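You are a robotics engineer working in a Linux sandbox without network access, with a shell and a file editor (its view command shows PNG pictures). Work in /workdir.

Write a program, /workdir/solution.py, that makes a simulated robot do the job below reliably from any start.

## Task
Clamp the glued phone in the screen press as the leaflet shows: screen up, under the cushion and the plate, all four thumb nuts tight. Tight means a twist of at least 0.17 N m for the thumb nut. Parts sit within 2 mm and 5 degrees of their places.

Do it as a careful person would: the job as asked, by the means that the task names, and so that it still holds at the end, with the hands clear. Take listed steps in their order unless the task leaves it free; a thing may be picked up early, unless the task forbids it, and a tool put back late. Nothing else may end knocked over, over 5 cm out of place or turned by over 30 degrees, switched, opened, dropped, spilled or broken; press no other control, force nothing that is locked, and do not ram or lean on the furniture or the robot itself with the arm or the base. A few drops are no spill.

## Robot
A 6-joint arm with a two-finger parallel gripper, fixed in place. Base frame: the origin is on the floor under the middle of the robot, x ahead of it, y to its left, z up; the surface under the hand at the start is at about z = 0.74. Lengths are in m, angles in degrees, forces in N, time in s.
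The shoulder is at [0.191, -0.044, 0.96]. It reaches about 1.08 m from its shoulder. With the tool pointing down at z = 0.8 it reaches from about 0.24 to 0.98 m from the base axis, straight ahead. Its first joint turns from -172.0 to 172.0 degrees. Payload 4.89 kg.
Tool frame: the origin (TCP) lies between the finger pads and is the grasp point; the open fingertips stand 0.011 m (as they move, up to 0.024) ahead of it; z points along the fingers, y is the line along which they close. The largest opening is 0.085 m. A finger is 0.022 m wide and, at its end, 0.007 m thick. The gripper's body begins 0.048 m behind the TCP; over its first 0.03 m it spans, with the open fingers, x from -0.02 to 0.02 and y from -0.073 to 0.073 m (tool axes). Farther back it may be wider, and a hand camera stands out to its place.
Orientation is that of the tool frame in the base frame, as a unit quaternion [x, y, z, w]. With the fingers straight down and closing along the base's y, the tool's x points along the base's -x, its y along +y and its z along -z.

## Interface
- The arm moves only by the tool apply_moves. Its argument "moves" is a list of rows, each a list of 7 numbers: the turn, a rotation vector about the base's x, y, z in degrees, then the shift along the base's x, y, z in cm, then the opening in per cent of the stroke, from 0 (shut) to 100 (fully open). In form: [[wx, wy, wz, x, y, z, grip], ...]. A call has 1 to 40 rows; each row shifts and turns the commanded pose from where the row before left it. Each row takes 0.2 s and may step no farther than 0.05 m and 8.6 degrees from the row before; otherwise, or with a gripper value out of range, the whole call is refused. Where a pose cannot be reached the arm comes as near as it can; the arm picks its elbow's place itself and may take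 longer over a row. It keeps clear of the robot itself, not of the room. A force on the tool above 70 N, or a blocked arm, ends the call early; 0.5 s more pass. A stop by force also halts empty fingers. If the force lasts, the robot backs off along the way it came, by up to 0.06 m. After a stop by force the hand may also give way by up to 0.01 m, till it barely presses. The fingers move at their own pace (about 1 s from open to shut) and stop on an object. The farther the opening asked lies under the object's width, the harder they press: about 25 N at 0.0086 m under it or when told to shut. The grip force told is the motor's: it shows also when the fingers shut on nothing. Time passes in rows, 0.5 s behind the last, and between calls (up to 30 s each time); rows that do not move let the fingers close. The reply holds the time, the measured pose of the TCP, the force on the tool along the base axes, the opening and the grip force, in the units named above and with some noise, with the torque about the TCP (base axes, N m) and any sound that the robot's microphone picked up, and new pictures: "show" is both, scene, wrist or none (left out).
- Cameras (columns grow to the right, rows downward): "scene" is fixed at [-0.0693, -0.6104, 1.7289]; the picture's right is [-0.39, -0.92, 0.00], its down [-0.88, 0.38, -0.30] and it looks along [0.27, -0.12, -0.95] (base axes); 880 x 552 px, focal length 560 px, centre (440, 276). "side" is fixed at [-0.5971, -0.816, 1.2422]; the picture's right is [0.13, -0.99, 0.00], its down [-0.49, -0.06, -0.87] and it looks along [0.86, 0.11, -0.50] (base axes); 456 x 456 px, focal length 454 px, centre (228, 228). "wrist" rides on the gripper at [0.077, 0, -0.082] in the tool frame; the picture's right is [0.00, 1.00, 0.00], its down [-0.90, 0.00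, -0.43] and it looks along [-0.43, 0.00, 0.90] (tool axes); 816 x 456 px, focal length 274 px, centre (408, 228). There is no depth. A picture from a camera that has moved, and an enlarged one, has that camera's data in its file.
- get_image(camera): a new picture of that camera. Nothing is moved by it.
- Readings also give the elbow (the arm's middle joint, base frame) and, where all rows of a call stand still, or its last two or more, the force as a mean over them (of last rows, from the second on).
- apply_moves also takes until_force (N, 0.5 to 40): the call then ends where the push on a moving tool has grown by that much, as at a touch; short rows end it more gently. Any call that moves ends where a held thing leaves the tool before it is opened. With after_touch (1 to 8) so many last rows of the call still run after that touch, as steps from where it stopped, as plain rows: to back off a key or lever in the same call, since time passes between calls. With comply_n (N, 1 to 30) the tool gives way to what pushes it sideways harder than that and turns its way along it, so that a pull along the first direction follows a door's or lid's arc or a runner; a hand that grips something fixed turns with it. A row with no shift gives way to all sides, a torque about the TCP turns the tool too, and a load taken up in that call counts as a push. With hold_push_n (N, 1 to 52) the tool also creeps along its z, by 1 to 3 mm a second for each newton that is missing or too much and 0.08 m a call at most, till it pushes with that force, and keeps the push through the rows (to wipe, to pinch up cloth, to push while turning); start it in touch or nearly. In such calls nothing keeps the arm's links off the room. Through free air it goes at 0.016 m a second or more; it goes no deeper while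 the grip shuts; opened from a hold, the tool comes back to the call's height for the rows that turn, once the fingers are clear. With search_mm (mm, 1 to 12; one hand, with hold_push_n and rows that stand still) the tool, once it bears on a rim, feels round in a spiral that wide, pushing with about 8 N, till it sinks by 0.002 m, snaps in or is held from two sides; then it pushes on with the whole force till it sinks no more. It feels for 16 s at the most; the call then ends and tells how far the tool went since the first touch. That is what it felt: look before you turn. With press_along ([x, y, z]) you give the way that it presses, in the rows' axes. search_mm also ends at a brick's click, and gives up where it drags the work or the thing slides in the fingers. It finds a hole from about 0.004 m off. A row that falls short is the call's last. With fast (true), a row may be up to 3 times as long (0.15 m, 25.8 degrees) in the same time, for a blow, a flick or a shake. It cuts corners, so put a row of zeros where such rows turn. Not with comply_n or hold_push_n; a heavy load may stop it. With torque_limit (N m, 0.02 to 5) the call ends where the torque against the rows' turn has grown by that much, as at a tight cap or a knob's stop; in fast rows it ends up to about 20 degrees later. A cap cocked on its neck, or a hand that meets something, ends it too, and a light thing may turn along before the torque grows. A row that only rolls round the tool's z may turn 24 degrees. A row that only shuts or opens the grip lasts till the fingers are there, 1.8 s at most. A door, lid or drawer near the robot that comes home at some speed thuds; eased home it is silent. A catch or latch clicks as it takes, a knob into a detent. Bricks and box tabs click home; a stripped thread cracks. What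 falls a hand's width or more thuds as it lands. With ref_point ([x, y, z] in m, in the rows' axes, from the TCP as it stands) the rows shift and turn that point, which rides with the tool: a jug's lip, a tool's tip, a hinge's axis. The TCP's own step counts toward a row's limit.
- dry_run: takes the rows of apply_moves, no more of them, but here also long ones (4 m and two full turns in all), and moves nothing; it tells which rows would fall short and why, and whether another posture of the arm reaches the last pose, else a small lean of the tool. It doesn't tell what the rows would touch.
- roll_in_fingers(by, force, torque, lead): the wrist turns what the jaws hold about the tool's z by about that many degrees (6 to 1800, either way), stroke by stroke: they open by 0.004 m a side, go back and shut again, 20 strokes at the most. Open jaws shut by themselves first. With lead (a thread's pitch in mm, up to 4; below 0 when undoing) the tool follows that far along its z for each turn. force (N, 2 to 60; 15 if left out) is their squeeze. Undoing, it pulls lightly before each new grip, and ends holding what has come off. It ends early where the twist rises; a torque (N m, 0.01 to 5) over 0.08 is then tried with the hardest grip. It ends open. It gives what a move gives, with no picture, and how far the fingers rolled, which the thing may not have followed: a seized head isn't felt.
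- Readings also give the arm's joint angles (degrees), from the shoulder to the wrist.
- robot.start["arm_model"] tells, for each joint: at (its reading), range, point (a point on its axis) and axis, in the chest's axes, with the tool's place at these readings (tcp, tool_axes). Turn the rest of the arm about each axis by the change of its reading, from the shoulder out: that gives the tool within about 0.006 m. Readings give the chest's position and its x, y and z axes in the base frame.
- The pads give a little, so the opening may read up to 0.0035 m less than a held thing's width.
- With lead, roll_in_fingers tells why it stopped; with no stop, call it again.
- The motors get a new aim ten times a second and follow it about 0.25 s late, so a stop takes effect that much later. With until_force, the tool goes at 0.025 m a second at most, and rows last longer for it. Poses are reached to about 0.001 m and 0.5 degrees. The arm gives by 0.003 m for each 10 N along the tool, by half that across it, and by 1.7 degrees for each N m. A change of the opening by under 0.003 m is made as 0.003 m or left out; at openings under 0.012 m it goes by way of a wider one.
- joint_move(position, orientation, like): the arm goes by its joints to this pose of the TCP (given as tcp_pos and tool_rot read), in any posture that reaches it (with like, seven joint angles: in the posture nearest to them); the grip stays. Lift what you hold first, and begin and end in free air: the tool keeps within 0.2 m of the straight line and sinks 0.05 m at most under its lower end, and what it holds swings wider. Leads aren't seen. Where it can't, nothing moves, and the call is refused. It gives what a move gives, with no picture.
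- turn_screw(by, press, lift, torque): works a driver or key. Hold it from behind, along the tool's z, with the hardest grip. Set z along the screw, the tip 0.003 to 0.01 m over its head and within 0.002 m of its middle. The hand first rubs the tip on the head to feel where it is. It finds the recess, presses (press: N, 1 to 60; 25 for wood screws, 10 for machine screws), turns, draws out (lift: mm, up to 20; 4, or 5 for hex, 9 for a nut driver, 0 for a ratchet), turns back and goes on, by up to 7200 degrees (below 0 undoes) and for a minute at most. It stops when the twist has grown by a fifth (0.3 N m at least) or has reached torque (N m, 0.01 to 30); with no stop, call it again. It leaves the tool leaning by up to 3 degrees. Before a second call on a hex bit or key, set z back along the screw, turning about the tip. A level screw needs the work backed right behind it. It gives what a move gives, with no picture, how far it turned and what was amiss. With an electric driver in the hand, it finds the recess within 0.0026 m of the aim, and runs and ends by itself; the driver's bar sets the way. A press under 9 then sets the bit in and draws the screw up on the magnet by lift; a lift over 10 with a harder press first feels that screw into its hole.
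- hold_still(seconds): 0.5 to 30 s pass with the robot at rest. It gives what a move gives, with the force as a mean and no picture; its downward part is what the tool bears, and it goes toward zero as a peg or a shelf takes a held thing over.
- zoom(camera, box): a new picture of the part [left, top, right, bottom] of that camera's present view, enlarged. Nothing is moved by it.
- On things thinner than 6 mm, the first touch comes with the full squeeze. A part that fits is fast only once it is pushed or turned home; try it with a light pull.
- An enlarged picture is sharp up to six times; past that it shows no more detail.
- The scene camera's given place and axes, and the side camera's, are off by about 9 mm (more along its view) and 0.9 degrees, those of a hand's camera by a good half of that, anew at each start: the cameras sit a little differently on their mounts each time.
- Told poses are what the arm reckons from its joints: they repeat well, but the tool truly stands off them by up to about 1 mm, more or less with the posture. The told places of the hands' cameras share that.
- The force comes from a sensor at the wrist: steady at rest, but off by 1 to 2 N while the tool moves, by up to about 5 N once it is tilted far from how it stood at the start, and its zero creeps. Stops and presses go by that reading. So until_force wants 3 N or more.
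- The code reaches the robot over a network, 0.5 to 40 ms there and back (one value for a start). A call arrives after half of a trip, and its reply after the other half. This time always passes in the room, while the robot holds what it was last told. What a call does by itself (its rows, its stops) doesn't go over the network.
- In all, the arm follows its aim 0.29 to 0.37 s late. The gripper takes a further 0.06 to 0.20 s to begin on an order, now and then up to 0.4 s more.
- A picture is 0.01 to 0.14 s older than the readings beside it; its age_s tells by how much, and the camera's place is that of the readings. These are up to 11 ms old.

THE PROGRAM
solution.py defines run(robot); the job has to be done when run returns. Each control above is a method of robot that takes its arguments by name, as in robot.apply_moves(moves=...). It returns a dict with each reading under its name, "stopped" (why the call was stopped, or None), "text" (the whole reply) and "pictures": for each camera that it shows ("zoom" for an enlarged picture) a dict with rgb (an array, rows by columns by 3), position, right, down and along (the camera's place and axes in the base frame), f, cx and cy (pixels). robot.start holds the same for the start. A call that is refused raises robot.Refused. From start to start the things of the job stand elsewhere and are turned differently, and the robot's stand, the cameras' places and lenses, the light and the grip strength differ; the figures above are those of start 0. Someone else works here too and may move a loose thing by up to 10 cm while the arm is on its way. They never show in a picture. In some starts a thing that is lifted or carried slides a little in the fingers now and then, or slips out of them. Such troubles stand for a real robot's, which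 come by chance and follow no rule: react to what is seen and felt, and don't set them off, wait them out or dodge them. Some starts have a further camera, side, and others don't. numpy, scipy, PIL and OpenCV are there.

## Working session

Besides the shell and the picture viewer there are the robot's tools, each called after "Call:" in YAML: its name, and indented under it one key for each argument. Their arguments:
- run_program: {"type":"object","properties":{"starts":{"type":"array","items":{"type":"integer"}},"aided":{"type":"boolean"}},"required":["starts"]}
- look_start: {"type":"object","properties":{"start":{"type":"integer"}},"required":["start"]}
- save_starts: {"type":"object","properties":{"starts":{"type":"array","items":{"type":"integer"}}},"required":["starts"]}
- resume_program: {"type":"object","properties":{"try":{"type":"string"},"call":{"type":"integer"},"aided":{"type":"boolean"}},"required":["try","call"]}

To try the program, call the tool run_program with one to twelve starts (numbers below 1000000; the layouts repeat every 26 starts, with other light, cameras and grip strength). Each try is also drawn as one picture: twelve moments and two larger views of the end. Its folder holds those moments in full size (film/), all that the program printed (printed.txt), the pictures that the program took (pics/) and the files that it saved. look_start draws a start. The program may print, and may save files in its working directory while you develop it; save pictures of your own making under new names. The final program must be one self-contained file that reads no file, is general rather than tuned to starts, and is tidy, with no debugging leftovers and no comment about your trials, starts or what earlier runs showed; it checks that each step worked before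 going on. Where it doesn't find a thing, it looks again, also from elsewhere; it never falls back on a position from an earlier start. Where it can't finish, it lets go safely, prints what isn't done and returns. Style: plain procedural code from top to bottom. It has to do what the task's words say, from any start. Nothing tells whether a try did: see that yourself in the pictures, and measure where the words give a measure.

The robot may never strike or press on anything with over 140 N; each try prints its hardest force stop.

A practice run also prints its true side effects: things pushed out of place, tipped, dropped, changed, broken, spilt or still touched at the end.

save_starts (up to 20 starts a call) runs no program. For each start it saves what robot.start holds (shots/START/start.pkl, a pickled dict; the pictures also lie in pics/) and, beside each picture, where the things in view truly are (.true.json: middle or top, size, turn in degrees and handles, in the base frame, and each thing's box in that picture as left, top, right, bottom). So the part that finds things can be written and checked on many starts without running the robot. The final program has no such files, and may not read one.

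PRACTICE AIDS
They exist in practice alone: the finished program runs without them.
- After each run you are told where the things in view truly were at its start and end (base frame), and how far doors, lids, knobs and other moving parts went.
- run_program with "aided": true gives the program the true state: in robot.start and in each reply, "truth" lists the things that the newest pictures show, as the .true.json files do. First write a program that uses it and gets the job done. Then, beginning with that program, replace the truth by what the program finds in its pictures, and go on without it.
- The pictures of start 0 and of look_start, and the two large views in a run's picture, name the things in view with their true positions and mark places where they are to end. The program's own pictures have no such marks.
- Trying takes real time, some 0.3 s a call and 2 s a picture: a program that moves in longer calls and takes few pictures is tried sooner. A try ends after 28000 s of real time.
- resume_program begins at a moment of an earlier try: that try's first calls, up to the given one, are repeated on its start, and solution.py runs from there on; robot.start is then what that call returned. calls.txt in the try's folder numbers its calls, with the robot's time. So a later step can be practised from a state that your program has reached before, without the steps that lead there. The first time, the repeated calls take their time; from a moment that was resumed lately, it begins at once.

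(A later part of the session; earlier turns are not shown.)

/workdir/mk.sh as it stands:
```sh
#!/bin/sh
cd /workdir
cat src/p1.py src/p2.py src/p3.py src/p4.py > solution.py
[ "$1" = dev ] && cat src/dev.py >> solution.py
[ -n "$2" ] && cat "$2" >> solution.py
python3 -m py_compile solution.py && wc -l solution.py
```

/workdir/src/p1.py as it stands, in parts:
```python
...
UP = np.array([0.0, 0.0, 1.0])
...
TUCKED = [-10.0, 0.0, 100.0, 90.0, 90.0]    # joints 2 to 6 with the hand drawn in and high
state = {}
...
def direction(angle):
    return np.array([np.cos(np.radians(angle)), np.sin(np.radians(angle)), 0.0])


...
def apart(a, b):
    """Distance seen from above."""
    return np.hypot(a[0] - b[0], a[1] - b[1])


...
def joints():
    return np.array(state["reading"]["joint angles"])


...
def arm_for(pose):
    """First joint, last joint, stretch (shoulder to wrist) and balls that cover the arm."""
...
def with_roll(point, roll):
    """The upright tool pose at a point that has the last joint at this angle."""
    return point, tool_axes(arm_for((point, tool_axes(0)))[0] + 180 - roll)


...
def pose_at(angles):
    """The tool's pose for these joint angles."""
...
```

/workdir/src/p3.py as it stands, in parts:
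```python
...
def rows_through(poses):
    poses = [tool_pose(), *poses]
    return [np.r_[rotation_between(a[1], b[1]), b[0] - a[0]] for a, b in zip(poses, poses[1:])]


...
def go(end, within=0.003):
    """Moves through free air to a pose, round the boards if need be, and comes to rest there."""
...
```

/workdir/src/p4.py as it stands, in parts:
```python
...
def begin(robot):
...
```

```bash
cd /workdir && cat > x1.py <<'E'

def jm(end, n):
    for angles in np.linspace(joints(), end, n + 1)[1:]:
        position, axes = pose_at(angles)
        try:
            state["reading"] = state["robot"].joint_move(position=position.tolist(), orientation=Rotation.from_matrix(axes).as_quat().tolist(), like=angles.tolist())
            print('ok', state['reading']['time_s'], joints().round(), state['reading']['stopped'])
        except state['robot'].Refused as e:
            print('refused', angles.round(), e); return
def run(robot):
    begin(robot)
    if joints()[1] < -45:
        q = joints(); q[0] = 0; jm(q, 3)
        jm([0, *TUCKED, 0], 3)
        jm([-80, *TUCKED, 0], 3)
        return
    state['boards'] = []
    go(with_roll(np.array([0.2, -0.7, 0.9]), 0))
    for z in (.762, .845):
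        for r in (.5, .6, .66, .72, .78, .84, .9):
            lo, hi = -90, -130
            for k in range(7):
                m = (lo + hi) / 2
                a = with_roll(state['hub'] * [1, 1, 0] + r * direction(-80) + UP * z, 0)
                P = [a] + [with_roll(state['hub'] * [1, 1, 0] + r * direction(b) + UP * z, 0) for b in np.linspace(-80, m, 6)[1:]]
                t = robot.dry_run(moves=[[*map(float, x[:3]), *map(float, 100 * x[3:]), 100] for x in rows_through(P)])['text']
                if 'would fall short' in t: hi = m; why = t
                else: lo = m
            sw, _, _, balls = arm_for(with_roll(state['hub'] * [1, 1, 0] + r * direction(lo) + UP * z, 0))
            print(z, r, round(lo, 1), 'j1', round(sw, 1), [round(float(apart(c, (-.075, -.174))), 3) for c, _ in balls[3:9]], why[17:90] if hi > -130 else '')
E
./mk.sh dev x1.py
```

```text
1424 solution.py
```

Call:
run_program:
  starts: [0,1]

```text
start 0: the program ran to its end; ended at 5 s after 99 calls; force stops 0; side effects: none; picture: runs/009_start0/film.png
truly, at the start (base frame, m): press base middle [0.237, -0.769, 0.767], turned 128.0 degrees; glued phone middle [-0.11, -0.728, 0.745], turned -29.0 degrees; press cushion middle [0.06, -0.854, 0.744], turned 14.0 degrees; press plate middle [0.345, -0.649, 0.756], turned 150.0 degrees; thumb nut middle [0.514, -0.644, 0.747], turned -112.0 degrees; thumb nut middle [0.378, -0.523, 0.747], turned -102.0 degrees; thumb nut middle [0.195, -0.878, 0.747], turned 98.0 degrees; thumb nut middle [0.07, -0.646, 0.747], turned 103.0 degrees
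truly, at the end (base frame, m): press base middle [0.237, -0.769, 0.767], turned 128.0 degrees; glued phone middle [-0.11, -0.728, 0.745], turned -29.0 degrees; press cushion middle [0.06, -0.854, 0.744], turned 14.0 degrees; press plate middle [0.345, -0.649, 0.756], turned 150.0 degrees; thumb nut middle [0.514, -0.644, 0.747], turned -112.0 degrees; thumb nut middle [0.378, -0.523, 0.747], turned -102.0 degrees; thumb nut middle [0.195, -0.878, 0.747], turned 98.0 degrees; thumb nut middle [0.07, -0.646, 0.747], turned 103.0 degrees; leaflet middle [0.349, -1.002, 0.873], turned -135.0 degrees; new keypad middle [0.451, -0.437, 0.757], turned -135.0 degrees; small parts mat middle [0.481, -0.467, 0.746], turned -135.0 degrees; new screen middle [0.511, -0.496, 0.756], turned -135.0 degrees
0.762 0.5 -93.4 j1 -109.0 [0.075, 0.16, 0.135, 0.111, 0.09, 0.073]  row 6 (row 6: the arm would meet the robot's body; short by 0.005 m and 
0.762 0.6 -100.6 j1 -113.5 [0.061, 0.241, 0.205, 0.17, 0.136, 0.093]  row 6 (row 6: the arm would meet the robot's body; short by 0.007 m and 
0.762 0.66 -104.7 j1 -116.4 [0.072, 0.293, 0.252, 0.212, 0.172, 0.12]  row 6 (row 6: the arm would meet the robot's body; short by 0.006 m and 
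0.762 0.72 -111.9 j1 -122.6 [0.089, 0.344, 0.298, 0.253, 0.208, 0.148]  row 6 (row 6: the arm would meet the robot's body; short by 0.006 m and 
0.762 0.78 -129.7 j1 -139.6 [0.131, 0.406, 0.357, 0.308, 0.259, 0.194] 
0.762 0.84 -129.7 j1 -138.9 [0.161, 0.461, 0.408, 0.355, 0.302, 0.231] 
0.762 0.9 -129.7 j1 -138.3 [0.194, 0.517, 0.46, 0.403, 0.345, 0.269] 
0.845 0.5 -98.4 j1 -114.0 [0.116, 0.138, 0.101, 0.07, 0.053, 0.072]  row 6 (row 6: the arm would meet the robot's body; short by 0.005 m and 
0.845 0.6 -97.2 j1 -110.1 [0.071, 0.24, 0.197, 0.156, 0.117, 0.077]  row 6 (row 6: the arm would meet the robot's body; short by 0.006 m and 
0.845 0.66 -100.9 j1 -112.7 [0.06, 0.292, 0.246, 0.2, 0.155, 0.099]  row 6 (row 6: the arm would meet the robot's body; short by 0.006 m and 
0.845 0.72 -105.0 j1 -115.7 [0.072, 0.345, 0.295, 0.245, 0.196, 0.131]  row 6 (row 6: the arm would meet the robot's body; short by 0.007 m and 
0.845 0.78 -113.4 j1 -123.3 [0.094, 0.396, 0.342, 0.289, 0.235, 0.164]  row 6 (row 6: the arm would meet the robot's body; short by 0.004 m and 
0.845 0.84 -129.7 j1 -138.9 [0.143, 0.459, 0.402, 0.346, 0.29, 0.216] 
0.845 0.9 -129.7 j1 -138.3 [0.186, 0.516, 0.458, 0.399, 0.341, 0.263]

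start 1: the program ran to its end; ended at 17 s after 9 calls; force stops 0; side effects: none; picture: runs/009_start1/film.png
truly, at the start (base frame, m): press base middle [0.111, -0.688, 0.767], turned 65.0 degrees; glued phone middle [-0.06, -0.835, 0.745], turned -102.0 degrees; press cushion middle [0.095, -0.94, 0.744], turned -154.0 degrees; press plate middle [0.221, -0.475, 0.756], turned 173.0 degrees; thumb nut middle [0.181, -0.821, 0.747], turned 16.0 degrees; thumb nut middle [0.341, -0.713, 0.747], turned -130.0 degrees; thumb nut middle [0.27, -0.819, 0.747], turned 62.0 degrees; thumb nut middle [0.312, -0.852, 0.747], turned 48.0 degrees
truly, at the end (base frame, m): press base middle [0.111, -0.688, 0.767], turned 65.0 degrees; glued phone middle [-0.06, -0.835, 0.745], turned -102.0 degrees; press cushion middle [0.095, -0.94, 0.744], turned -154.0 degrees; press plate middle [0.221, -0.475, 0.756], turned 173.0 degrees; thumb nut middle [0.181, -0.821, 0.747], turned 16.0 degrees; thumb nut middle [0.341, -0.713, 0.747], turned -130.0 degrees; thumb nut middle [0.27, -0.819, 0.747], turned 62.0 degrees; thumb nut middle [0.312, -0.852, 0.747], turned 48.0 degrees; new keypad middle [0.451, -0.437, 0.757], turned -135.0 degrees
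ok 2.3 [ 50. -92.   0.  81. -10.  90.  74.] None
ok 4.6 [ 25. -92.   0.  81. -10.  90.  74.] None
ok 6.0 [  0. -92.   0.  81. -10.  90.  74.] None
ok 8.4 [  0. -65.   0.  88.  23.  90.  49.] None
ok 10.0 [  0. -37.   0.  94.  56.  90.  25.] None
ok 11.5 [  0. -10.   0. 100.  90.  90.   0.] None
ok 12.9 [-27. -10.   0. 100.  90.  90.  -0.] None
ok 14.5 [-54. -10.   0. 100.  90.  90.  -0.] None
ok 16.8 [-80. -10.   0. 100.  90.  90.   0.] None
```

```bash
cd /workdir && cat mk.sh && wc -l src/*.py && cat src/p1.py
```

```text
#!/bin/sh
cd /workdir
cat src/p1.py src/p2.py src/p3.py src/p4.py > solution.py
[ "$1" = dev ] && cat src/dev.py >> solution.py
[ -n "$2" ] && cat "$2" >> solution.py
python3 -m py_compile solution.py && wc -l solution.py
   56 src/dev.py
  245 src/p1.py
  355 src/p2.py
  271 src/p3.py
  467 src/p4.py
 1394 total
"""Clamp the glued phone in the screen press.

Phone, cushion and plate go into the press in the leaflet's order. The four
thumb nuts are then run down their studs and tightened crosswise.

Lengths are in metres and angles in degrees. A pose is a pair (position, axes);
a part's position is the middle of its underside, its x axis its long side.
"""
import cv2
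import numpy as np
from scipy.ndimage import gaussian_filter1d, map_coordinates
from scipy.spatial.transform import Rotation

# ------------------------------------------------------------------ the parts

UP = np.array([0.0, 0.0, 1.0])
STUDS = [(0.0724, 0.0442), (-0.0724, -0.0442), (0.0724, -0.0442), (-0.0724, 0.0442)]
STUD_TOP = 0.053
PITCH = 0.001
# Half length, half width and height.
SIZE = {"base": (0.09, 0.056, 0.053), "phone": (0.068, 0.0295, 0.010),
        "cushion": (0.068, 0.0295, 0.009), "plate": (0.086, 0.056, 0.032),
        "nut": (0.0125, 0.0125, 0.015)}
# Height of each part's underside over the bench, once it is in the press.
SEAT = {"phone": 0.0168, "cushion": 0.0268, "plate": 0.0358, "nut": 0.0438}
NUT_ON_TIP = 0.0495
# Width between the pads, and the fingertips' height over the part's underside.
GRIP_WIDTH = {"phone": 0.059, "cushion": 0.058, "plate": 0.018, "nut": 0.025}
GRIP_HEIGHT = {"phone": 0.0012, "cushion": 0.0012, "plate": 0.011, "nut": 0.0035}
# The leaflets stand on boards that lean backwards.
BOARD_LENGTH, BOARD_LEAN = 0.306, 30.0

SNUG, TIGHT = 0.07, 0.25    # N m; the job asks for 0.17 at least

# ------------------------------------------------------------------ the robot

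STROKE = 0.0853
UPPER_ARM, FOREARM, WRIST_SIDE, WRIST_LINK, HAND = 0.425, 0.392, 0.134, 0.1, 0.242
ROLL_LIMIT = 160.0          # working range of the last joint
TRAVEL = 0.105              # the TCP's height over the bench between places
TUCKED = [-10.0, 0.0, 100.0, 90.0, 90.0]    # joints 2 to 6 with the hand drawn in and high

state = {}


class Mishap(Exception):
    """A step didn't work."""


# ------------------------------------------------------------------- geometry

def direction(angle):
    return np.array([np.cos(np.radians(angle)), np.sin(np.radians(angle)), 0.0])


def bearing(vector):
    return np.degrees(np.arctan2(vector[1], vector[0]))


def wrap(angle):
    return (angle + 180.0) % 360.0 - 180.0


def turned(vector):
    """The matrix of a rotation vector in degrees."""
    return Rotation.from_rotvec(vector, degrees=True).as_matrix()


def rotation_between(start, end):
    return Rotation.from_matrix(end @ start.T).as_rotvec(degrees=True)


def tipping(start, end):
    """The smallest rotation vector that takes one unit vector to another."""
    axis = np.cross(start, end)
    size = np.linalg.norm(axis)
    return axis / max(size, 1e-9) * np.degrees(np.arctan2(size, start @ end))


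def tilt_of(pose):
    return np.linalg.norm(tipping(UP, pose[1][:, 2]))


def compose(outer, inner):
    return outer[0] + outer[1] @ inner[0], outer[1] @ inner[1]


def invert(pose):
    return -pose[1].T @ pose[0], pose[1].T


def shifted(pose, shift):
    return pose[0] + shift, pose[1]


def nudged(pose, change):
    """The pose moved in its own axes by three lengths and three angles (radians)."""
    return compose(pose, (change[:3], Rotation.from_rotvec(change[3:6]).as_matrix()))


def at_height(point, height):
    return np.array([point[0], point[1], state["bench"] + height])


def lying(point, yaw, height=0.0):
    return at_height(point, height), turned(UP * yaw)


def apart(a, b):
    """Distance seen from above."""
    return np.hypot(a[0] - b[0], a[1] - b[1])


def tool_axes(heading, lean=0.0):
    """Fingers down, the camera's side towards heading; lean tips the fingers that way."""
    x = direction(heading)
    return np.stack([x, np.cross(-UP, x), -UP], 1) @ turned([0.0, lean, 0.0])


def finger_length(opening):
    """How far the fingertips stand ahead of the TCP."""
    return np.interp(opening, [0.025, 0.0384, 0.0584, 0.0724, STROKE],
                     [0.0241, 0.0228, 0.0197, 0.0158, 0.0109])


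def corners(kind, pose):
    x, y, z = SIZE[kind]
    return [pose[0] + pose[1] @ [i * x, j * y, k * z] for i in (-1, 1) for j in (-1, 1) for k in (0, 1)]


def tool_pose():
    return np.array(state["reading"]["tcp_pos"]), Rotation.from_quat(state["reading"]["tool_rot"]).as_matrix()


def joints():
    return np.array(state["reading"]["joint angles"])


def height_of(pose):
    return pose[0][2] - state["bench"]


def yaw_of(pose):
    return bearing(pose[1][:, 0])


def stud_place(index, height=0.0):
    return compose(state["base"], (np.array([*STUDS[index], height]), np.eye(3)))[0]


# -------------------------------------------------------- reach and clearance

def arm_for(pose):
    """First joint, last joint, stretch (shoulder to wrist) and balls that cover the arm."""
    position, axes = pose
    hub = state["hub"]
    wrist = position - HAND * axes[:, 2]
    swing = bearing(wrist - hub) - np.degrees(np.arcsin(min(1.0, WRIST_SIDE / apart(wrist, hub))))
    side = direction(swing + 90)
    link = np.cross(axes[:, 2], side)
    link /= np.linalg.norm(link)
    roll = np.degrees(np.arctan2(link @ axes[:, 1], -link @ axes[:, 0]))
    forearm_end = wrist - WRIST_LINK * link - WRIST_SIDE * side
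    span = forearm_end - hub
    stretch = np.linalg.norm(span)
    along = min(UPPER_ARM, (stretch ** 2 + UPPER_ARM ** 2 - FOREARM ** 2) / (2 * stretch))
    elbow = hub + (along * span + np.sqrt(UPPER_ARM ** 2 - along ** 2) * np.cross(span, side)) / stretch
    balls = [(wrist, 0.062), (wrist - WRIST_LINK * link, 0.062), (forearm_end, 0.062), (elbow, 0.07)]
    balls += [(forearm_end + share * (elbow - forearm_end), 0.05) for share in (0.15, 0.3, 0.45, 0.6, 0.8)]
    for x, y, z, radius in ((0, 0, -0.16, 0.048), (0, 0, -0.09, 0.055), (0.077, 0, -0.082, 0.022),
                            (0, 0.055, -0.045, 0.022), (0, -0.055, -0.045, 0.022), (0, 0, 0, 0.02)):
        balls.append((position + axes @ [x, y, z], radius))
    return swing, roll, stretch, balls


def board_distance(points):
    """Distance of points from the nearest leaflet board; what is under a board counts as in it."""
    nearest = np.full(len(points), 1.0)
    for foot, along, length, facing in state["boards"]:
        slope = UP * np.cos(np.radians(BOARD_LEAN)) - facing * np.sin(np.radians(BOARD_LEAN))
        normal = facing * np.cos(np.radians(BOARD_LEAN)) + UP * np.sin(np.radians(BOARD_LEAN))
        u, v, w = ((points - foot) @ axis for axis in (along, slope, normal))
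        outside = [u - np.clip(u, 0, length), v - np.clip(v, 0, BOARD_LENGTH), np.maximum(w, 0)]
        nearest = np.minimum(nearest, np.linalg.norm(outside, axis=0))
    return nearest


def clearance(pose):
    balls = arm_for(pose)[3]
    if state["held"]:
        kind, grip = state["held"]
        balls += [(corner, 0.0) for corner in corners(kind, compose(pose, grip))]
    centres, radii = zip(*balls)
    return np.min(board_distance(np.array(centres)) - radii)


def workable(pose):
    _, roll, stretch, _ = arm_for(pose)
    return abs(roll) < 171 and 0.2 < stretch < 0.808 and clearance(pose) > 0.012


def above(pose):
    return at_height(pose[0], TRAVEL), pose[1]


def approachable(pose):
    return workable(above(pose)) and workable(pose)


def with_roll(point, roll):
    """The upright tool pose at a point that has the last joint at this angle."""
    return point, tool_axes(arm_for((point, tool_axes(0)))[0] + 180 - roll)


def inward(point):
    """The level direction towards the robot and away from the leaflet."""
    way = direction(bearing(state["hub"] - point)) + sum(0.5 * board[3] for board in state["boards"][:1])
    return direction(bearing(way))


def drawn_in(point, roll):
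    """The upright pose with this roll that is nearest to the point and workable."""
    for back in np.arange(0, 0.4, 0.01):
        pose = with_roll(point + back * inward(point), roll)
        if workable(pose):
            return pose
    raise Mishap("a place is out of reach")


def effort(pose):
    """A cost for choosing among poses: little roll from here, much room from the boards."""
    roll = abs(arm_for(pose)[1] - joints()[6])
    return roll / 360 + 40 * max(0.0, 0.04 - clearance(pose))


def pose_at(angles):
    """The tool's pose for these joint angles."""
    model, chest = state["robot"].start["arm_model"], state["chest"]
    pose = np.array(model["tcp"]), Rotation.from_matrix(np.array(model["tool_axes"]).T).as_matrix()
    for angle, at, point, axis in reversed(list(zip(angles, model["at"], model["point"], model["axis"]))):
        turn = turned(np.array(axis) * (angle - at))
        pose = compose((point - turn @ point, turn), pose)
    return compose(chest, pose)
```

```bash
cd /workdir && cat src/p2.py
```

```text
# ------------------------------------------------------------------- pictures

def picture_from(data):
    axes = np.stack([data["right"], data["down"], data["along"]], 1).astype(float)
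    return {"rgb": data["rgb"].astype(np.float32), "size": np.array(data["rgb"].shape[1::-1]),
            "f": data["f"], "centre": np.array([data["cx"], data["cy"]]),
            "pose": (np.array(data["position"], float), Rotation.from_matrix(axes).as_matrix())}


def scene_picture():
    picture = picture_from(state["robot"].get_image(camera="scene")["pictures"]["scene"])
    picture["pose"] = shifted(picture["pose"], state["scene_error"])
    picture["arm"] = arm_for(tool_pose())[3]
    return picture


def camera_at(tool):
    """The hand camera as it truly stands with the tool at this pose."""
    return dict(state["lens"], tool=tool, opening=state["reading"]["gripper_width"],
                pose=nudged(compose(tool, state["mount"]), state["mount_error"]))


def wrist_picture(points=None):
    """A picture from the hand, enlarged so that it just holds the points if any are given."""
    if points is None:
        data = state["robot"].get_image(camera="wrist")["pictures"]["wrist"]
    else:
        size = state["lens"]["size"]
        pixels = np.clip(project(camera_at(tool_pose()), np.array(points))[0], 0, size)
        half = size * np.clip(np.max((np.ptp(pixels, axis=0) + 30) / size), 1 / 5, 1) / 2
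        middle = np.clip((pixels.min(0) + pixels.max(0)) / 2, half, size - half)
        box = [int(round(value)) for value in (*(middle - half), *(middle + half))]
        data = state["robot"].zoom(camera="wrist", box=box)["pictures"]["zoom"]
    picture = picture_from(data)
    camera = camera_at(compose(picture["pose"], invert(state["mount"])))
    return dict(picture, tool=camera["tool"], opening=camera["opening"], pose=camera["pose"])


def project(picture, points):
    """Pixel places and depths of points."""
    local = (points - picture["pose"][0]) @ picture["pose"][1]
    depth = np.maximum(local[..., 2], 1e-3)
    return picture["centre"] + picture["f"] * local[..., :2] / depth[..., None], depth


def in_view(picture, points):
    """Which points lie in the picture and are not hidden by the robot or by what it holds."""
    pixels, _ = project(picture, points)
    seen = np.all((pixels > 3) & (pixels < picture["size"] - 3), -1)
    eye = picture["pose"][0]
    rays = points - eye
    for centre, radius in picture.get("arm", []):
        seen &= np.linalg.norm(np.cross(rays, centre - eye), axis=-1) > \
            (radius + 0.025) * np.linalg.norm(rays, axis=-1)
    if "tool" in picture:
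        position, axes = picture["tool"]
        start, way = (eye - position) @ axes, rays @ axes
        gap, tip = picture["opening"] / 2, finger_length(picture["opening"])
        for x in (0.011, 0.0, -0.011):
            share = (x - start[0]) / np.minimum(way[..., 0], -1e-6)
            y, z = np.abs(start[1] + share * way[..., 1]), start[2] + share * way[..., 2]
            outer = gap + np.interp(z, [-0.04, -0.015, 0.008, tip], [0.075, 0.035, 0.016, 0.010])
            finger = (z < tip + 0.002) & (y > gap - 0.0005) & (y < outer)
            seen &= (share > 1) | ~(finger | (z < -0.036))
    if "held" in picture:
        kind, (position, axes) = picture["held"]
        start, way = (eye - position) @ axes, rays @ axes
        for z in (0.0, 0.01):
            spot = start[:2] + way[..., :2] * ((z - start[2]) / way[..., 2:])
            seen &= np.any(np.abs(spot) > np.array(SIZE[kind][:2]) + 0.002, -1)
    return seen


# ----------------------------------------------------- finding parts by colour

def ramp(value, zero, one):
    return np.clip((value - zero) / (one - zero), 0, 1).astype(np.float32)


def colour_layers(picture):
    """How well each pixel fits each material. Colours are taken relative to the green bench."""
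    if "layers" not in picture:
        level = np.log(cv2.GaussianBlur(picture["rgb"], (0, 0), 1.0) + 12)
        red, blue, light = level[..., 0] - level[..., 1], level[..., 2] - level[..., 1], level[..., 1]
        bench = (red + blue < -0.2) & (red < -0.05) & (blue < -0.06) & (blue > -0.4) & (light > np.log(50))
        if not bench.any():
            bench[:] = True
        red, blue, light = (part - np.median(part[bench]) for part in (red, blue, light))

        def near(r, b, full, none):
            return ramp(np.hypot(red - r, blue - b), none, full)

        grey = ramp(red + blue, 0.14, 0.22) * near(0.17, 0.21, 0.25, 0.35)
        white = near(0.2, 0.16, 0.09, 0.13) * ramp(light, -0.25, -0.1)
        picture["layers"] = {
            "bench": near(0.0, -0.005, 0.06, 0.10) * ramp(light, -1.3, -1.0),
            "glass": np.maximum(near(0.03, 0.125, 0.06, 0.10) * ramp(light, -0.7, -0.5), 0.8 * white),
            "white": white,
            "dark": grey * ramp(light, -0.15, -0.35),
            "blue": near(-0.54, 0.52, 0.3, 0.45),
            "orange": near(0.68, -0.72, 0.22, 0.32),
            "brass": near(0.37, -0.62, 0.22, 0.32),
            "tinted": ramp(red - blue, 0.04, 0.10) * ramp(red, 0.12, 0.2)}
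    return picture["layers"]


def top_view(picture, middle, half, cell, height):
    """Grid points on a level plane, which of them are seen, and a function that maps a layer on them."""
    steps = np.arange(-half, half + cell / 2, cell)
    x, y = np.meshgrid(middle[0] + steps, middle[1] + steps)
    points = np.stack([x, y, np.full_like(x, state["bench"] + height)], -1)
    pixels = np.clip(project(picture, points)[0] - 0.5, -9, 9999).astype(np.float32)
    eye = picture["pose"][0]
    seen = in_view(picture, points) & (np.hypot(x - eye[0], y - eye[1]) < 1.5 * (eye[2] - points[..., 2]))
    return points, seen, lambda layer: cv2.remap(layer, pixels, None, cv2.INTER_LINEAR) * seen


def pattern_for(kind, layers):
    """A part's look from above: the height to view it at, and bands (layer, inner, outer half size)."""
    def around(own):
        return np.maximum(layers["bench"], 0.62 * (1 - np.maximum(own, layers["white"])))

    if kind == "nut":
        return 0.011, [(layers["brass"], (0.003, 0.003), (0.0115, 0.0115)),
                       (around(np.maximum(layers["brass"], layers["orange"])), (0.017, 0.017), (0.026, 0.026))]
    if kind == "plate":
        return 0.02, [(layers["dark"], (0, 0), (0.028, 0.009)),
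                      (np.maximum(layers["glass"], 0.6 * (1 - layers["dark"])), (0.033, 0.014), (0.07, 0.042))]
    if kind == "base":
        core = layers[("blue", "dark", "orange", "tinted")[min(len(state["done"]), 3)]]
        return 0.02, [(np.minimum(1.2 * core, 1), (0, 0), (0.066, 0.028)),
                      (1 - layers["bench"], (0.074, 0.036), (0.088, 0.054)),
                      (around(layers["dark"]), (0.096, 0.062), (0.11, 0.076))]
    own = layers["dark" if kind == "phone" else "orange"]
    return 0.007, [(own, (0, 0), (0.067, 0.0285)), (around(own), (0.071, 0.033), (0.082, 0.044))]


def sightings(picture, kind, middle, half):
    """Places near middle where the picture shows such a part, as (score, pose), the best first."""
    cell = 0.002 if half < 0.3 else 0.003
    height, bands = pattern_for(kind, colour_layers(picture))
    points, seen, mapped = top_view(picture, middle, half + SIZE[kind][0], cell, height)
    views = [mapped(layer) for layer, _, _ in bands]
    reach = int(np.hypot(*bands[-1][2]) / cell) + 1
    x, y = np.meshgrid(*[np.arange(-reach, reach + 1) * cell] * 2)
    best, best_yaw = np.zeros(seen.shape, np.float32), np.zeros(seen.shape)
    for yaw in [0] if kind == "nut" else range(0, 180, 5):
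        c, s, _ = direction(yaw)
        u, v = (np.hypot(x, y),) * 2 if kind == "nut" else (np.abs(c * x + s * y), np.abs(c * y - s * x))
        score = 1.0
        for view, (_, inner, outer) in zip(views, bands):
            band = (u < outer[0]) & (v < outer[1]) & ((u >= inner[0]) | (v >= inner[1]))
            kernel = (band / band.sum()).astype(np.float32)
            mean, share = (cv2.filter2D(image, -1, kernel, borderType=cv2.BORDER_CONSTANT)
                           for image in (view, seen.astype(np.float32)))
            score = score * mean / np.maximum(share, 0.75)
        best_yaw[score > best] = yaw
        best = np.maximum(best, score)
    found = []
    while best.max() > 0.42 and len(found) < 12:
        peak = np.unravel_index(best.argmax(), best.shape)
        if on_open_bench(points[peak]):
            found.append((best[peak], lying(points[peak], best_yaw[peak])))
        best[apart(points.transpose(2, 0, 1), points[peak]) < 1.5 * SIZE[kind][0]] = 0
    return found


def on_open_bench(point):
    """Within the bench's outline and not where a leaflet's drawings appear."""
    for foot, along, length, facing in state["boards"]:
        behind, offset = (foot - point) @ facing, (point - foot) @ along
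        if behind > 0.005 and -0.3 * behind < offset < length + 0.3 * behind:
            return False
    return cv2.pointPolygonTest(state["outline"], (float(point[0]), float(point[1])), False) > 0


def scene_middle(picture):
    eye, axes = picture["pose"]
    return eye + axes[:, 2] * (state["bench"] - eye[2]) / axes[2, 2]


def longest_run(points, cell):
    """The longest unbroken straight run among the points: their indices in order, and its direction."""
    run, way = [], None
    for angle in range(180):
        along, across = points @ direction(angle), points @ direction(angle + 90)
        counts, levels = np.histogram(across, np.arange(across.min(), across.max() + 3 * cell, cell))
        line = np.flatnonzero(np.abs(across - levels[np.argmax(counts[1:] + counts[:-1]) + 1]) < 1.3 * cell)
        line = line[np.argsort(along[line])]
        piece = max(np.split(line, np.flatnonzero(np.diff(along[line]) > 0.06) + 1), key=len)
        if len(piece) > len(run):
            run, way = piece, direction(angle)
    return run, way


def survey_bench(picture):
    """Notes the bench's outline and the foot lines of the leaflet boards that face the work."""
    cell, middle, layers = 0.004, scene_middle(picture), colour_layers(picture)
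    points, seen, mapped = top_view(picture, middle, 0.8, cell, 0.0)
    bench = cv2.morphologyEx((mapped(layers["bench"]) > 0.5).astype(np.uint8), cv2.MORPH_OPEN, np.ones((5, 5)))
    _, labels, stats, _ = cv2.connectedComponentsWithStats(bench)
    bench = (stats[labels, cv2.CC_STAT_AREA] * cell ** 2 > 0.02) & (bench > 0)
    if not bench.any():
        raise Mishap("the scene camera doesn't show the bench")
    state["outline"] = cv2.convexHull(points[bench][:, :2].astype(np.float32))
    white = cv2.morphologyEx((mapped(layers["white"]) > 0.5).astype(np.uint8), cv2.MORPH_CLOSE, np.ones((5, 5)))
    border = (white > cv2.erode(white, np.ones((3, 3)))) & (cv2.dilate(bench.astype(np.uint8), np.ones((9, 9))) > 0)
    left, boards = points[border], []
    while len(left) > 25:
        run, along = longest_run(left, cell)
        if len(run) < 22:
            break
        foot, facing = left[run[0]], np.cross(UP, along)
        length = (left[run[-1]] - foot) @ along
        foot = foot + facing * np.mean((left[run] - foot) @ facing)
        u, v = np.meshgrid(np.linspace(0.1, 0.9, 20) * length, np.linspace(0.01, 0.16, 16))

        def behind(image, way):
            cells = (foot + u[..., None] * along - v[..., None] * way - points[0, 0]) / cell
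            return map_coordinates(image.astype(float), [cells[..., 1], cells[..., 0]], order=0).sum()

        if behind(bench, facing) > behind(bench, -facing):
            facing = -facing
        in_line = not boards or (facing @ boards[0][3] > 0.85 and (foot - boards[0][0]) @ boards[0][3] < 0.17)
        if in_line and behind(white, facing) > 0.3 * behind(seen, facing):
            boards.append((foot - 0.01 * along, along, length + 0.02, facing))
        left = np.delete(left, run, 0)
    state["boards"] = boards


def note_clutter(picture):
    """Updates the map of what covers the bench."""
    _, seen, mapped = top_view(picture, state["middle"], 0.7, 0.005, 0.0)
    state["clutter"][seen] = mapped(1 - colour_layers(picture)["bench"])[seen]


def clutter_at(points):
    cells = (np.asarray(points)[..., :2] - state["middle"][:2] + 0.7) / 0.005
    return ramp(map_coordinates(state["clutter"], [cells[..., 1], cells[..., 0]], order=1, cval=1.0), 0.4, 0.8)


# ------------------------------------------------------ fitting parts by edges

DARK, BLUE, ORANGE, BRASS = (0, -1, 0), (-0.7, 0, 0.7), (0.7, -0.35, -0.35), (0.7, 0, -0.7)
GLASS, STEEL, NOT_BLUE = (0, -0.5, 1.3), (1, 0, -0.3), (0.3, -0.3, -0.7)


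def rim(half_x, half_y, radius, low, top, colour, keep=None, gap=0.003):
    """Samples round a rounded block, one a row: x, y, outward normal, low and top height, and
    the colour weights that fall on leaving the block. A low of nan leaves out the near side."""
    rows = []
    for quarter in range(4):
        out, along = direction(90 * quarter)[:2], direction(90 * quarter + 90)[:2]
        depth, length = (half_x, half_y) if quarter % 2 == 0 else (half_y, half_x)
        for offset in np.arange(-(length - radius) + gap / 2, length - radius, gap):
            rows.append([*(depth * out + offset * along), *out])
        count = int(np.pi / 2 * radius / gap)
        for angle in (np.arange(count) + 0.5) * 90 / max(count, 1):
            normal = direction(90 * quarter + angle)[:2]
            rows.append([*((depth - radius) * out + (length - radius) * along + radius * normal), *normal])
    return np.array([[*row, low, top, *colour] for row in rows if keep is None or keep(*row[:2])])


SLAB = rim(0.0896, 0.0557, 0.006, 0.002, 0.0138, DARK)
HANDLE = rim(0.028, 0.009, 0.004, 0.008, 0.032, DARK, gap=0.002)
EDGES = {
    "base": np.vstack([SLAB, rim(0.0738, 0.035, 0.002, 0.014, 0.017, BLUE,
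                                 keep=lambda x, y: abs(x) < 0.04 or abs(y) < 0.007)]),
    "phone": rim(0.0678, 0.0293, 0.006, 0.001, 0.0095, DARK),
    "cushion": rim(0.0678, 0.0293, 0.006, 0.0005, 0.0088, ORANGE),
    "plate": np.vstack([HANDLE, rim(0.086, 0.056, 0.001, np.nan, 0.008, GLASS, gap=0.004)]),
    "nut": np.vstack([rim(0.0032, 0.0032, 0.0032, 0.015, 0.015, BLUE, gap=0.0008),
                      rim(0.012, 0.012, 0.012, np.nan, 0.0147, BRASS, gap=0.0015)])}
STUD = rim(0.003, 0.003, 0.003, STUD_TOP - 0.002, STUD_TOP - 0.002, STEEL, gap=0.0008)
# The parts as they show in the press, and the press as it shows with 0 to 3 parts in it.
SEATED = {"phone": rim(0.0678, 0.0293, 0.006, 0.001, 0.0095, NOT_BLUE), "cushion": EDGES["cushion"], "plate": HANDLE}
PRESS = [EDGES["base"], SLAB, SLAB,
         np.vstack([rim(0.0678, 0.0293, 0.006, SEAT["cushion"], SEAT["plate"], ORANGE),
                    rim(0.028, 0.009, 0.004, SEAT["plate"] + 0.008, SEAT["plate"] + 0.032, DARK)])]

# How far a fit may stray along and about the part's axes (metres and radians).
ON_BENCH = np.array([0.02, 0.02, 1e-5, 1e-5, 1e-5, 0.2])
ANYWHERE = np.array([0.02, 0.02, 0.02, 0.15, 0.15, 0.2])
IN_HAND = np.array([0.006, 0.001, 0.002, 0.01, 0.1, 0.02])
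NEAR_SEAT = np.array([0.005, 0.005, 0.003, 0.02, 0.02, 0.1])
ON_STUD = np.array([0.01, 0.01, 0.0003, 1e-5, 1e-5, 1e-5])


def mark_edges(picture, edges, pose, reach):
    """Looks across each visible edge sample, up to reach, for the step in colour.
    Gives the samples (part's axes), the pixels found, the way across and which were found."""
    eye = compose(invert(pose), picture["pose"])[0]
    near_side = np.sum((eye[:2] - edges[:, :2]) * edges[:, 2:4], 1) > 0
    samples = np.column_stack([edges[:, :2], np.where(near_side, edges[:, 4], edges[:, 5])])
    use = np.isfinite(samples[:, 2])
    use[use] = in_view(picture, pose[0] + samples[use] @ pose[1].T)
    edges, samples = edges[use], samples[use]
    if len(samples) < 6:
        return samples, samples[:, :2], samples[:, :2], np.zeros(len(samples), bool)
    points = pose[0] + samples @ pose[1].T
    pixels, depth = project(picture, points)
    along = project(picture, points + 1e-4 * (edges[:, [3, 2]] * [-1, 1]) @ pose[1][:, :2].T)[0] - pixels
    along /= np.linalg.norm(along, axis=1, keepdims=True)
    across = along[:, ::-1] * [-1, 1]
    span = np.maximum(reach * picture["f"] / depth, 1.5)
    steps = np.arange(-np.ceil(span.max()) - 4, np.ceil(span.max()) + 4.1, 0.5)
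    grid = pixels[:, None, None] + steps[None, :, None, None] * across[:, None, None] + \
        np.arange(-2, 3)[None, None, :, None] * along[:, None, None]
    colours = cv2.remap(picture["rgb"], (grid.reshape(len(grid), -1, 2) - 0.5).astype(np.float32), None,
                        cv2.INTER_LINEAR, borderMode=cv2.BORDER_REPLICATE)
    profile = np.einsum("nswc,nc->ns", colours.reshape(len(grid), len(steps), 5, 3), edges[:, 6:]) / 5
    fall = -2 * gaussian_filter1d(profile, 2.0, axis=1, order=1)
    peaks = (fall >= np.roll(fall, 1, 1)) & (fall > np.roll(fall, -1, 1)) & (np.abs(steps) <= span[:, None])
    rating = np.where(peaks & (fall > 1.8), np.sqrt(np.abs(fall)) * (1 - 0.5 * (steps / span[:, None]) ** 2), 0)
    rows, best = np.arange(len(rating)), np.clip(rating.argmax(1), 1, len(steps) - 2)
    before, top, after = (fall[rows, best + k] for k in (-1, 0, 1))
    offset = steps[best] + 0.25 * np.clip((after - before) / np.maximum(2 * top - before - after, 1e-6), -1, 1)
    return samples, pixels + offset[:, None] * across, across, rating.max(1) > 0


def edge_misfit(picture, pose, marks):
    """How far, in metres, each edge that was found lies from where the pose puts it."""
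    samples, pixels, across, found = marks
    expected, depth = project(picture, pose[0] + samples[found] @ pose[1].T)
    return np.sum((expected - pixels[found]) * across[found], 1) * depth / picture["f"]


def solve(misfit, values, slack, scale, trust=30):
    """Robust least squares. The values keep near zero within slack; the misfits count as trust readings."""
    for _ in range(5):
        errors = misfit(values)
        slopes = np.stack([(misfit(values + 1e-6 * unit) - errors) / 1e-6 for unit in np.eye(len(values))], 1)
        weights = trust / max(len(errors), 1) / 0.0003 ** 2 / (1 + (errors / scale) ** 2) ** 2
        values = values - np.linalg.solve(slopes.T * weights @ slopes + np.diag(slack ** -2),
                                          slopes.T * weights @ errors + values / slack ** 2)
    return values


def fit(picture, edges, guess, slack, reach):
    """Fits the edges to the picture from a guess that is right to within reach.
    Gives the pose and the share of the visible edge samples that agree with it."""
    change = np.zeros(6)
    while True:
        marks = mark_edges(picture, edges, nudged(guess, change), reach)
        if marks[3].sum() < 6:
            return guess, 0.0
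        change = solve(lambda values: edge_misfit(picture, nudged(guess, values), marks), change, slack, reach / 2)
        if reach < 0.001:
            break
        reach *= 0.6
    pose = nudged(guess, change)
    grain = np.linalg.norm(pose[0] - picture["pose"][0]) / picture["f"]
    return pose, np.sum(np.abs(edge_misfit(picture, pose, marks)) < 0.0003 + 0.4 * grain) / len(marks[3])
```

```bash
cd /workdir && cat src/p3.py
```

```text
# --------------------------------------------------------------------- motion

STILL = [np.zeros(6)] * 2


def send(rows, **options):
    """Runs rows of a turn and a shift. Gives why the arm stopped early, if it did."""
    grip = float(np.clip(100 * state["opening"] / STROKE, 0, 100))
    for first in range(0, len(rows), 40):
        moves = [[*map(float, row[:3]), *map(float, 100 * row[3:]), grip] for row in rows[first:first + 40]]
        state["reading"] = state["robot"].apply_moves(moves=moves, **options)
        if state["held"] and not holds(state["held"][0]):
            kind, state["held"] = state["held"][0], None
            state["seen"][kind].insert(0, lying(tool_pose()[0], yaw_of(tool_pose())))
            raise Mishap(f"the {kind} slipped out of the fingers")
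        if state["reading"]["stopped"]:
            break
    return state["reading"]["stopped"]


def holds(kind):
    return state["reading"]["gripper_width"] > GRIP_WIDTH[kind] - 0.006


def set_opening(opening):
    state["opening"] = opening
    send(STILL[:1])


def rows_through(poses):
    poses = [tool_pose(), *poses]
    return [np.r_[rotation_between(a[1], b[1]), b[0] - a[0]] for a, b in zip(poses, poses[1:])]


def route(end, pace, bulge=np.zeros(3)):
    """Poses from here to the end, a row apart. The heading turns the way that the last joint allows."""
    start = tool_pose()
    leans = [tipping(-UP, pose[1][:, 2]) for pose in (start, end)]
    headings = [bearing(turned(-lean) @ pose[1][:, 0]) for lean, pose in zip(leans, (start, end))]
    swing, roll = arm_for(end)[:2]
    turn = headings[1] - headings[0]
    turn += 360 * round((wrap(swing - joints()[0]) - (roll - joints()[6]) - turn) / 360)
    length = np.linalg.norm(end[0] - start[0]) + np.pi * np.linalg.norm(bulge)
    count = int(max(length / pace, (abs(turn) + np.linalg.norm(leans[1] - leans[0])) / 8)) + 1
    return [(start[0] + share * (end[0] - start[0]) + np.sin(np.pi * share) * bulge,
             turned(leans[0] + share * (leans[1] - leans[0])) @ tool_axes(headings[0] + share * turn))
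            for share in np.arange(1, count + 1) / count]


def go(end, within=0.003):
    """Moves through free air to a pose, round the boards if need be, and comes to rest there."""
    pace = 0.03 if state["held"] else 0.045
    room = min(0.015, clearance(tool_pose()), clearance(end)) - 0.003
    for bulge in (0.0, 0.04, 0.08, 0.13, 0.2):
        poses = route(end, pace, bulge * inward((end[0] + tool_pose()[0]) / 2))
        if min(map(clearance, poses)) > room:
            break
    for _ in range(4):
        stopped = send(rows_through(poses) + STILL)
        if stopped:
            raise Mishap(f"the arm was stopped: {stopped}")
        here = tool_pose()
        miss = max(np.linalg.norm(here[0] - end[0]), 0.001 * np.linalg.norm(rotation_between(here[1], end[1])))
        if miss < within:
            return
        poses = route(end, pace)
    if miss > 0.003:
        raise Mishap("the arm doesn't reach a pose")


def rise():
    if height_of(tool_pose()) < TRAVEL - 0.004:
        send(rows_through(route(above(tool_pose()), 0.015 if state["held"] else 0.03)))


def travel(end, within=0.003):
    rise()
    go(end, within)


def feel_towards(end, step, force=4.0):
    """Moves slowly to a pose. Tells whether the hand met something on the way."""
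    return bool(send(rows_through(route(end, step)), until_force=force))


def swing_to(swing):
    """Draws the hand in, high over the bench, and turns the first joint to this angle."""
    if height_of(tool_pose()) < 0.19:
        travel(drawn_in(at_height(tool_pose()[0], 0.2), np.clip(joints()[6], -ROLL_LIMIT, ROLL_LIMIT)))
    for end in ([joints()[0], *TUCKED, joints()[6]], [swing, *TUCKED, 0.0]):
        start = joints()
        count = int(np.max(np.abs(end - start)[:6]) / 35) + 1
        for angles in np.linspace(start, end, count + 1)[1:]:
            position, axes = pose_at(angles)
            state["reading"] = state["robot"].joint_move(
                position=position.tolist(), orientation=Rotation.from_matrix(axes).as_quat().tolist(),
                like=angles.tolist())


# -------------------------------------------------------------------- looking

def edges_of(kind):
    return PRESS[len(state["done"])] if kind == "base" else EDGES[kind]


def measure(picture, kind, guess, reach):
    """The pose of a part that lies near the guess, level if that fits, or None."""
    pose, share = fit(picture, edges_of(kind), guess, ON_BENCH, reach)
    if share < 0.7:
        free, free_share = fit(picture, edges_of(kind), pose, ANYWHERE, reach)
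        if free_share > share + 0.15:
            pose, share = free, free_share
    return pose if share > 0.5 else None


def spot(picture, kind, near, half=0.14):
    """The pose of the part of this kind that a picture from the hand shows nearest to a place, or None."""
    found = sightings(picture, kind, near, half)
    for _, guess in sorted(found, key=lambda item: 2 * apart(item[1][0], near) - item[0])[:4]:
        pose = measure(picture, kind, guess, 0.004 if kind == "nut" else 0.009)
        if pose and not (kind == "nut" and on_stud(pose)):
            return pose
    return None


def on_stud(pose):
    return any(apart(pose[0], stud_place(index)) < 0.004 for index in range(4))


def view_of(kind, pose):
    """A workable tool pose over the part, or as near as can be, from which the hand camera sees it."""
    points = np.array(corners(kind, pose))
    for back in np.arange(0, 0.4, 0.02):
        point = at_height(pose[0] + back * inward(pose[0]), TRAVEL + back / 3)
        turns = (0, 180) if back == 0 and kind != "nut" else range(0, 360, 30)
        views = [view for view in ((point, tool_axes(yaw_of(pose) + turn)) for turn in turns) if workable(view)]
        if views:
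            return min(views, key=lambda view: effort(view) - 2 * in_view(camera_at(view), points).mean())
    raise Mishap(f"the {kind} is out of reach")


def scan_scene(picture, kinds):
    note_clutter(picture)
    for kind in kinds:
        found = sightings(picture, kind, state["middle"], 0.5)
        state["seen"][kind] = [pose for score, pose in found if score > 0.7 * found[0][0]][:6]


def places_to_look(kind):
    """Where the part was seen last, then where the scene camera shows it as the arm
    moves aside, then where the hand camera shows it from high over the bench."""
    aside = [bearing(state["middle"] - state["hub"]) - 18 + turn for turn in (45, -45)]
    for swing in [None, joints()[0], *aside]:
        if swing in aside:
            if not clear_of_wall(pose_at([swing, *TUCKED, 0.0])):
                continue
            swing_to(swing)
        if swing is not None:
            scan_scene(scene_picture(), [kind])
        while state["seen"][kind]:
            yield state["seen"][kind].pop(0)
    for angle in range(0, 360, 72):
        travel(drawn_in(at_height(state["middle"] + 0.2 * direction(angle), 0.2), 0.0))
        for _, pose in sightings(wrist_picture(), kind, tool_pose()[0], 0.29)[:2]:
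            yield pose


def clear_of_wall(pose):
    """The wall runs behind the boards."""
    return all((centre - foot) @ facing > radius - 0.15
               for foot, _, _, facing in state["boards"][:1] for centre, radius in arm_for(pose)[3])


def find(kind):
    """Brings the empty hand over such a part and gives the part's pose."""
    tried = []
    for guess in places_to_look(kind):
        if any(apart(guess[0], place) < 0.04 for place in tried):
            continue
        tried.append(guess[0])
        rise()
        state["opening"] = STROKE
        go(view_of(kind, guess))
        picture = wrist_picture()
        note_clutter(picture)
        pose = spot(picture, kind, guess[0])
        if pose:
            state["seen"][kind] = [other for other in state["seen"][kind] if apart(other[0], pose[0]) > 0.022]
            state["seen"][kind].insert(0, pose)
            return pose
    raise Mishap(f"the {kind} can't be found")


def note_base(pose):
    """Keeps the press's pose, with its studs numbered as before."""
    yaw = yaw_of(pose)
    if state["base"] and abs(wrap(yaw - yaw_of(state["base"]))) > 90:
        yaw += 180
    state["base"] = lying(pose[0], yaw)
    state["seen"]["base"] = [state["base"]]


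def look_at_press():
    """Measures the press from above with the empty hand, wherever it now stands. Gives the picture."""
    for _ in range(3):
        rise()
        state["opening"] = STROKE
        go(view_of("base", state["base"]))
        picture = wrist_picture(corners("base", state["base"]))
        pose, share = fit(picture, edges_of("base"), state["base"], ON_BENCH, 0.006)
        if share > 0.5:
            note_base(pose)
            return picture
        note_base(find("base"))
    raise Mishap("the press can't be measured")


def calibrate():
    """Finds how the hand camera truly sits, the bench's height and the press's pose, from
    four views of the press and a light touch on its pad."""
    first_guess = state["seen"]["base"][:1]
    note_base(find("base"))
    views = []
    for roll, offset, height in ((0, (0, 0), 0.14), (120, (-0.02, 0.05), 0.1),
                                 (-30, (-0.02, -0.05), 0.1), (-120, (0, 0), 0.1)):
        middle = with_roll(at_height(state["base"][0], height), roll)
        travel(drawn_in(middle[0] + middle[1][:, :2] @ offset, roll))
        picture = wrist_picture(corners("base", state["base"]))
        pose, share = fit(picture, EDGES["base"], state["base"], ANYWHERE, 0.012)
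        if share < 0.4:
            raise Mishap("the press isn't where it was seen")
        views.append((picture, mark_edges(picture, EDGES["base"], pose, 0.001)))
    solve_mount(views)
    for guess in first_guess:
        if apart(guess[0], state["base"][0]) < 0.03:
            state["scene_error"] = state["scene_error"] + state["base"][0] - guess[0]
    touch = drawn_in(at_height(state["base"][0], TRAVEL), joints()[6])
    if apart(touch[0], state["base"][0]) < 0.015:
        state["opening"] = 0.0
        go(touch)
        pad = SEAT["phone"] + finger_length(0.0)
        go((at_height(touch[0], pad + 0.04), touch[1]))
        if feel_towards((at_height(touch[0], pad + 0.008), touch[1]), 0.003) or \
                not feel_towards((at_height(touch[0], pad - 0.008), touch[1]), 0.001):
            raise Mishap("the press's pad isn't at the height where it was seen")
        send(STILL)
        state["bench"] = tool_pose()[0][2] - pad + 0.0003 * state["reading"]["contact_force"][2]
        solve_mount(views)


def solve_mount(views):
    """Fits the camera's seat and the press's pose to all the views at once."""
    base = lying(state["base"][0], yaw_of(state["base"]))

    def base_for(values):
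        return nudged(base, np.r_[values[6:8], 0, 0, 0, values[8]])

    def misfits(values):
        return [edge_misfit(dict(picture, pose=nudged(compose(picture["tool"], state["mount"]), values[:6])),
                            base_for(values), marks) for picture, marks in views]

    values = np.zeros(9)
    for scale in (0.01, 0.002, 0.0006):
        values = solve(lambda trial: np.concatenate(misfits(trial)), values,
                       np.array([0.004] * 3 + [0.009] * 3 + [0.02, 0.02, 0.1]), scale, trust=120)
    if max(np.median(np.abs(errors)) for errors in misfits(values)) > 0.0007:
        raise Mishap("the views of the press don't agree")
    state["mount_error"] = values[:6]
    note_base(base_for(values))
```

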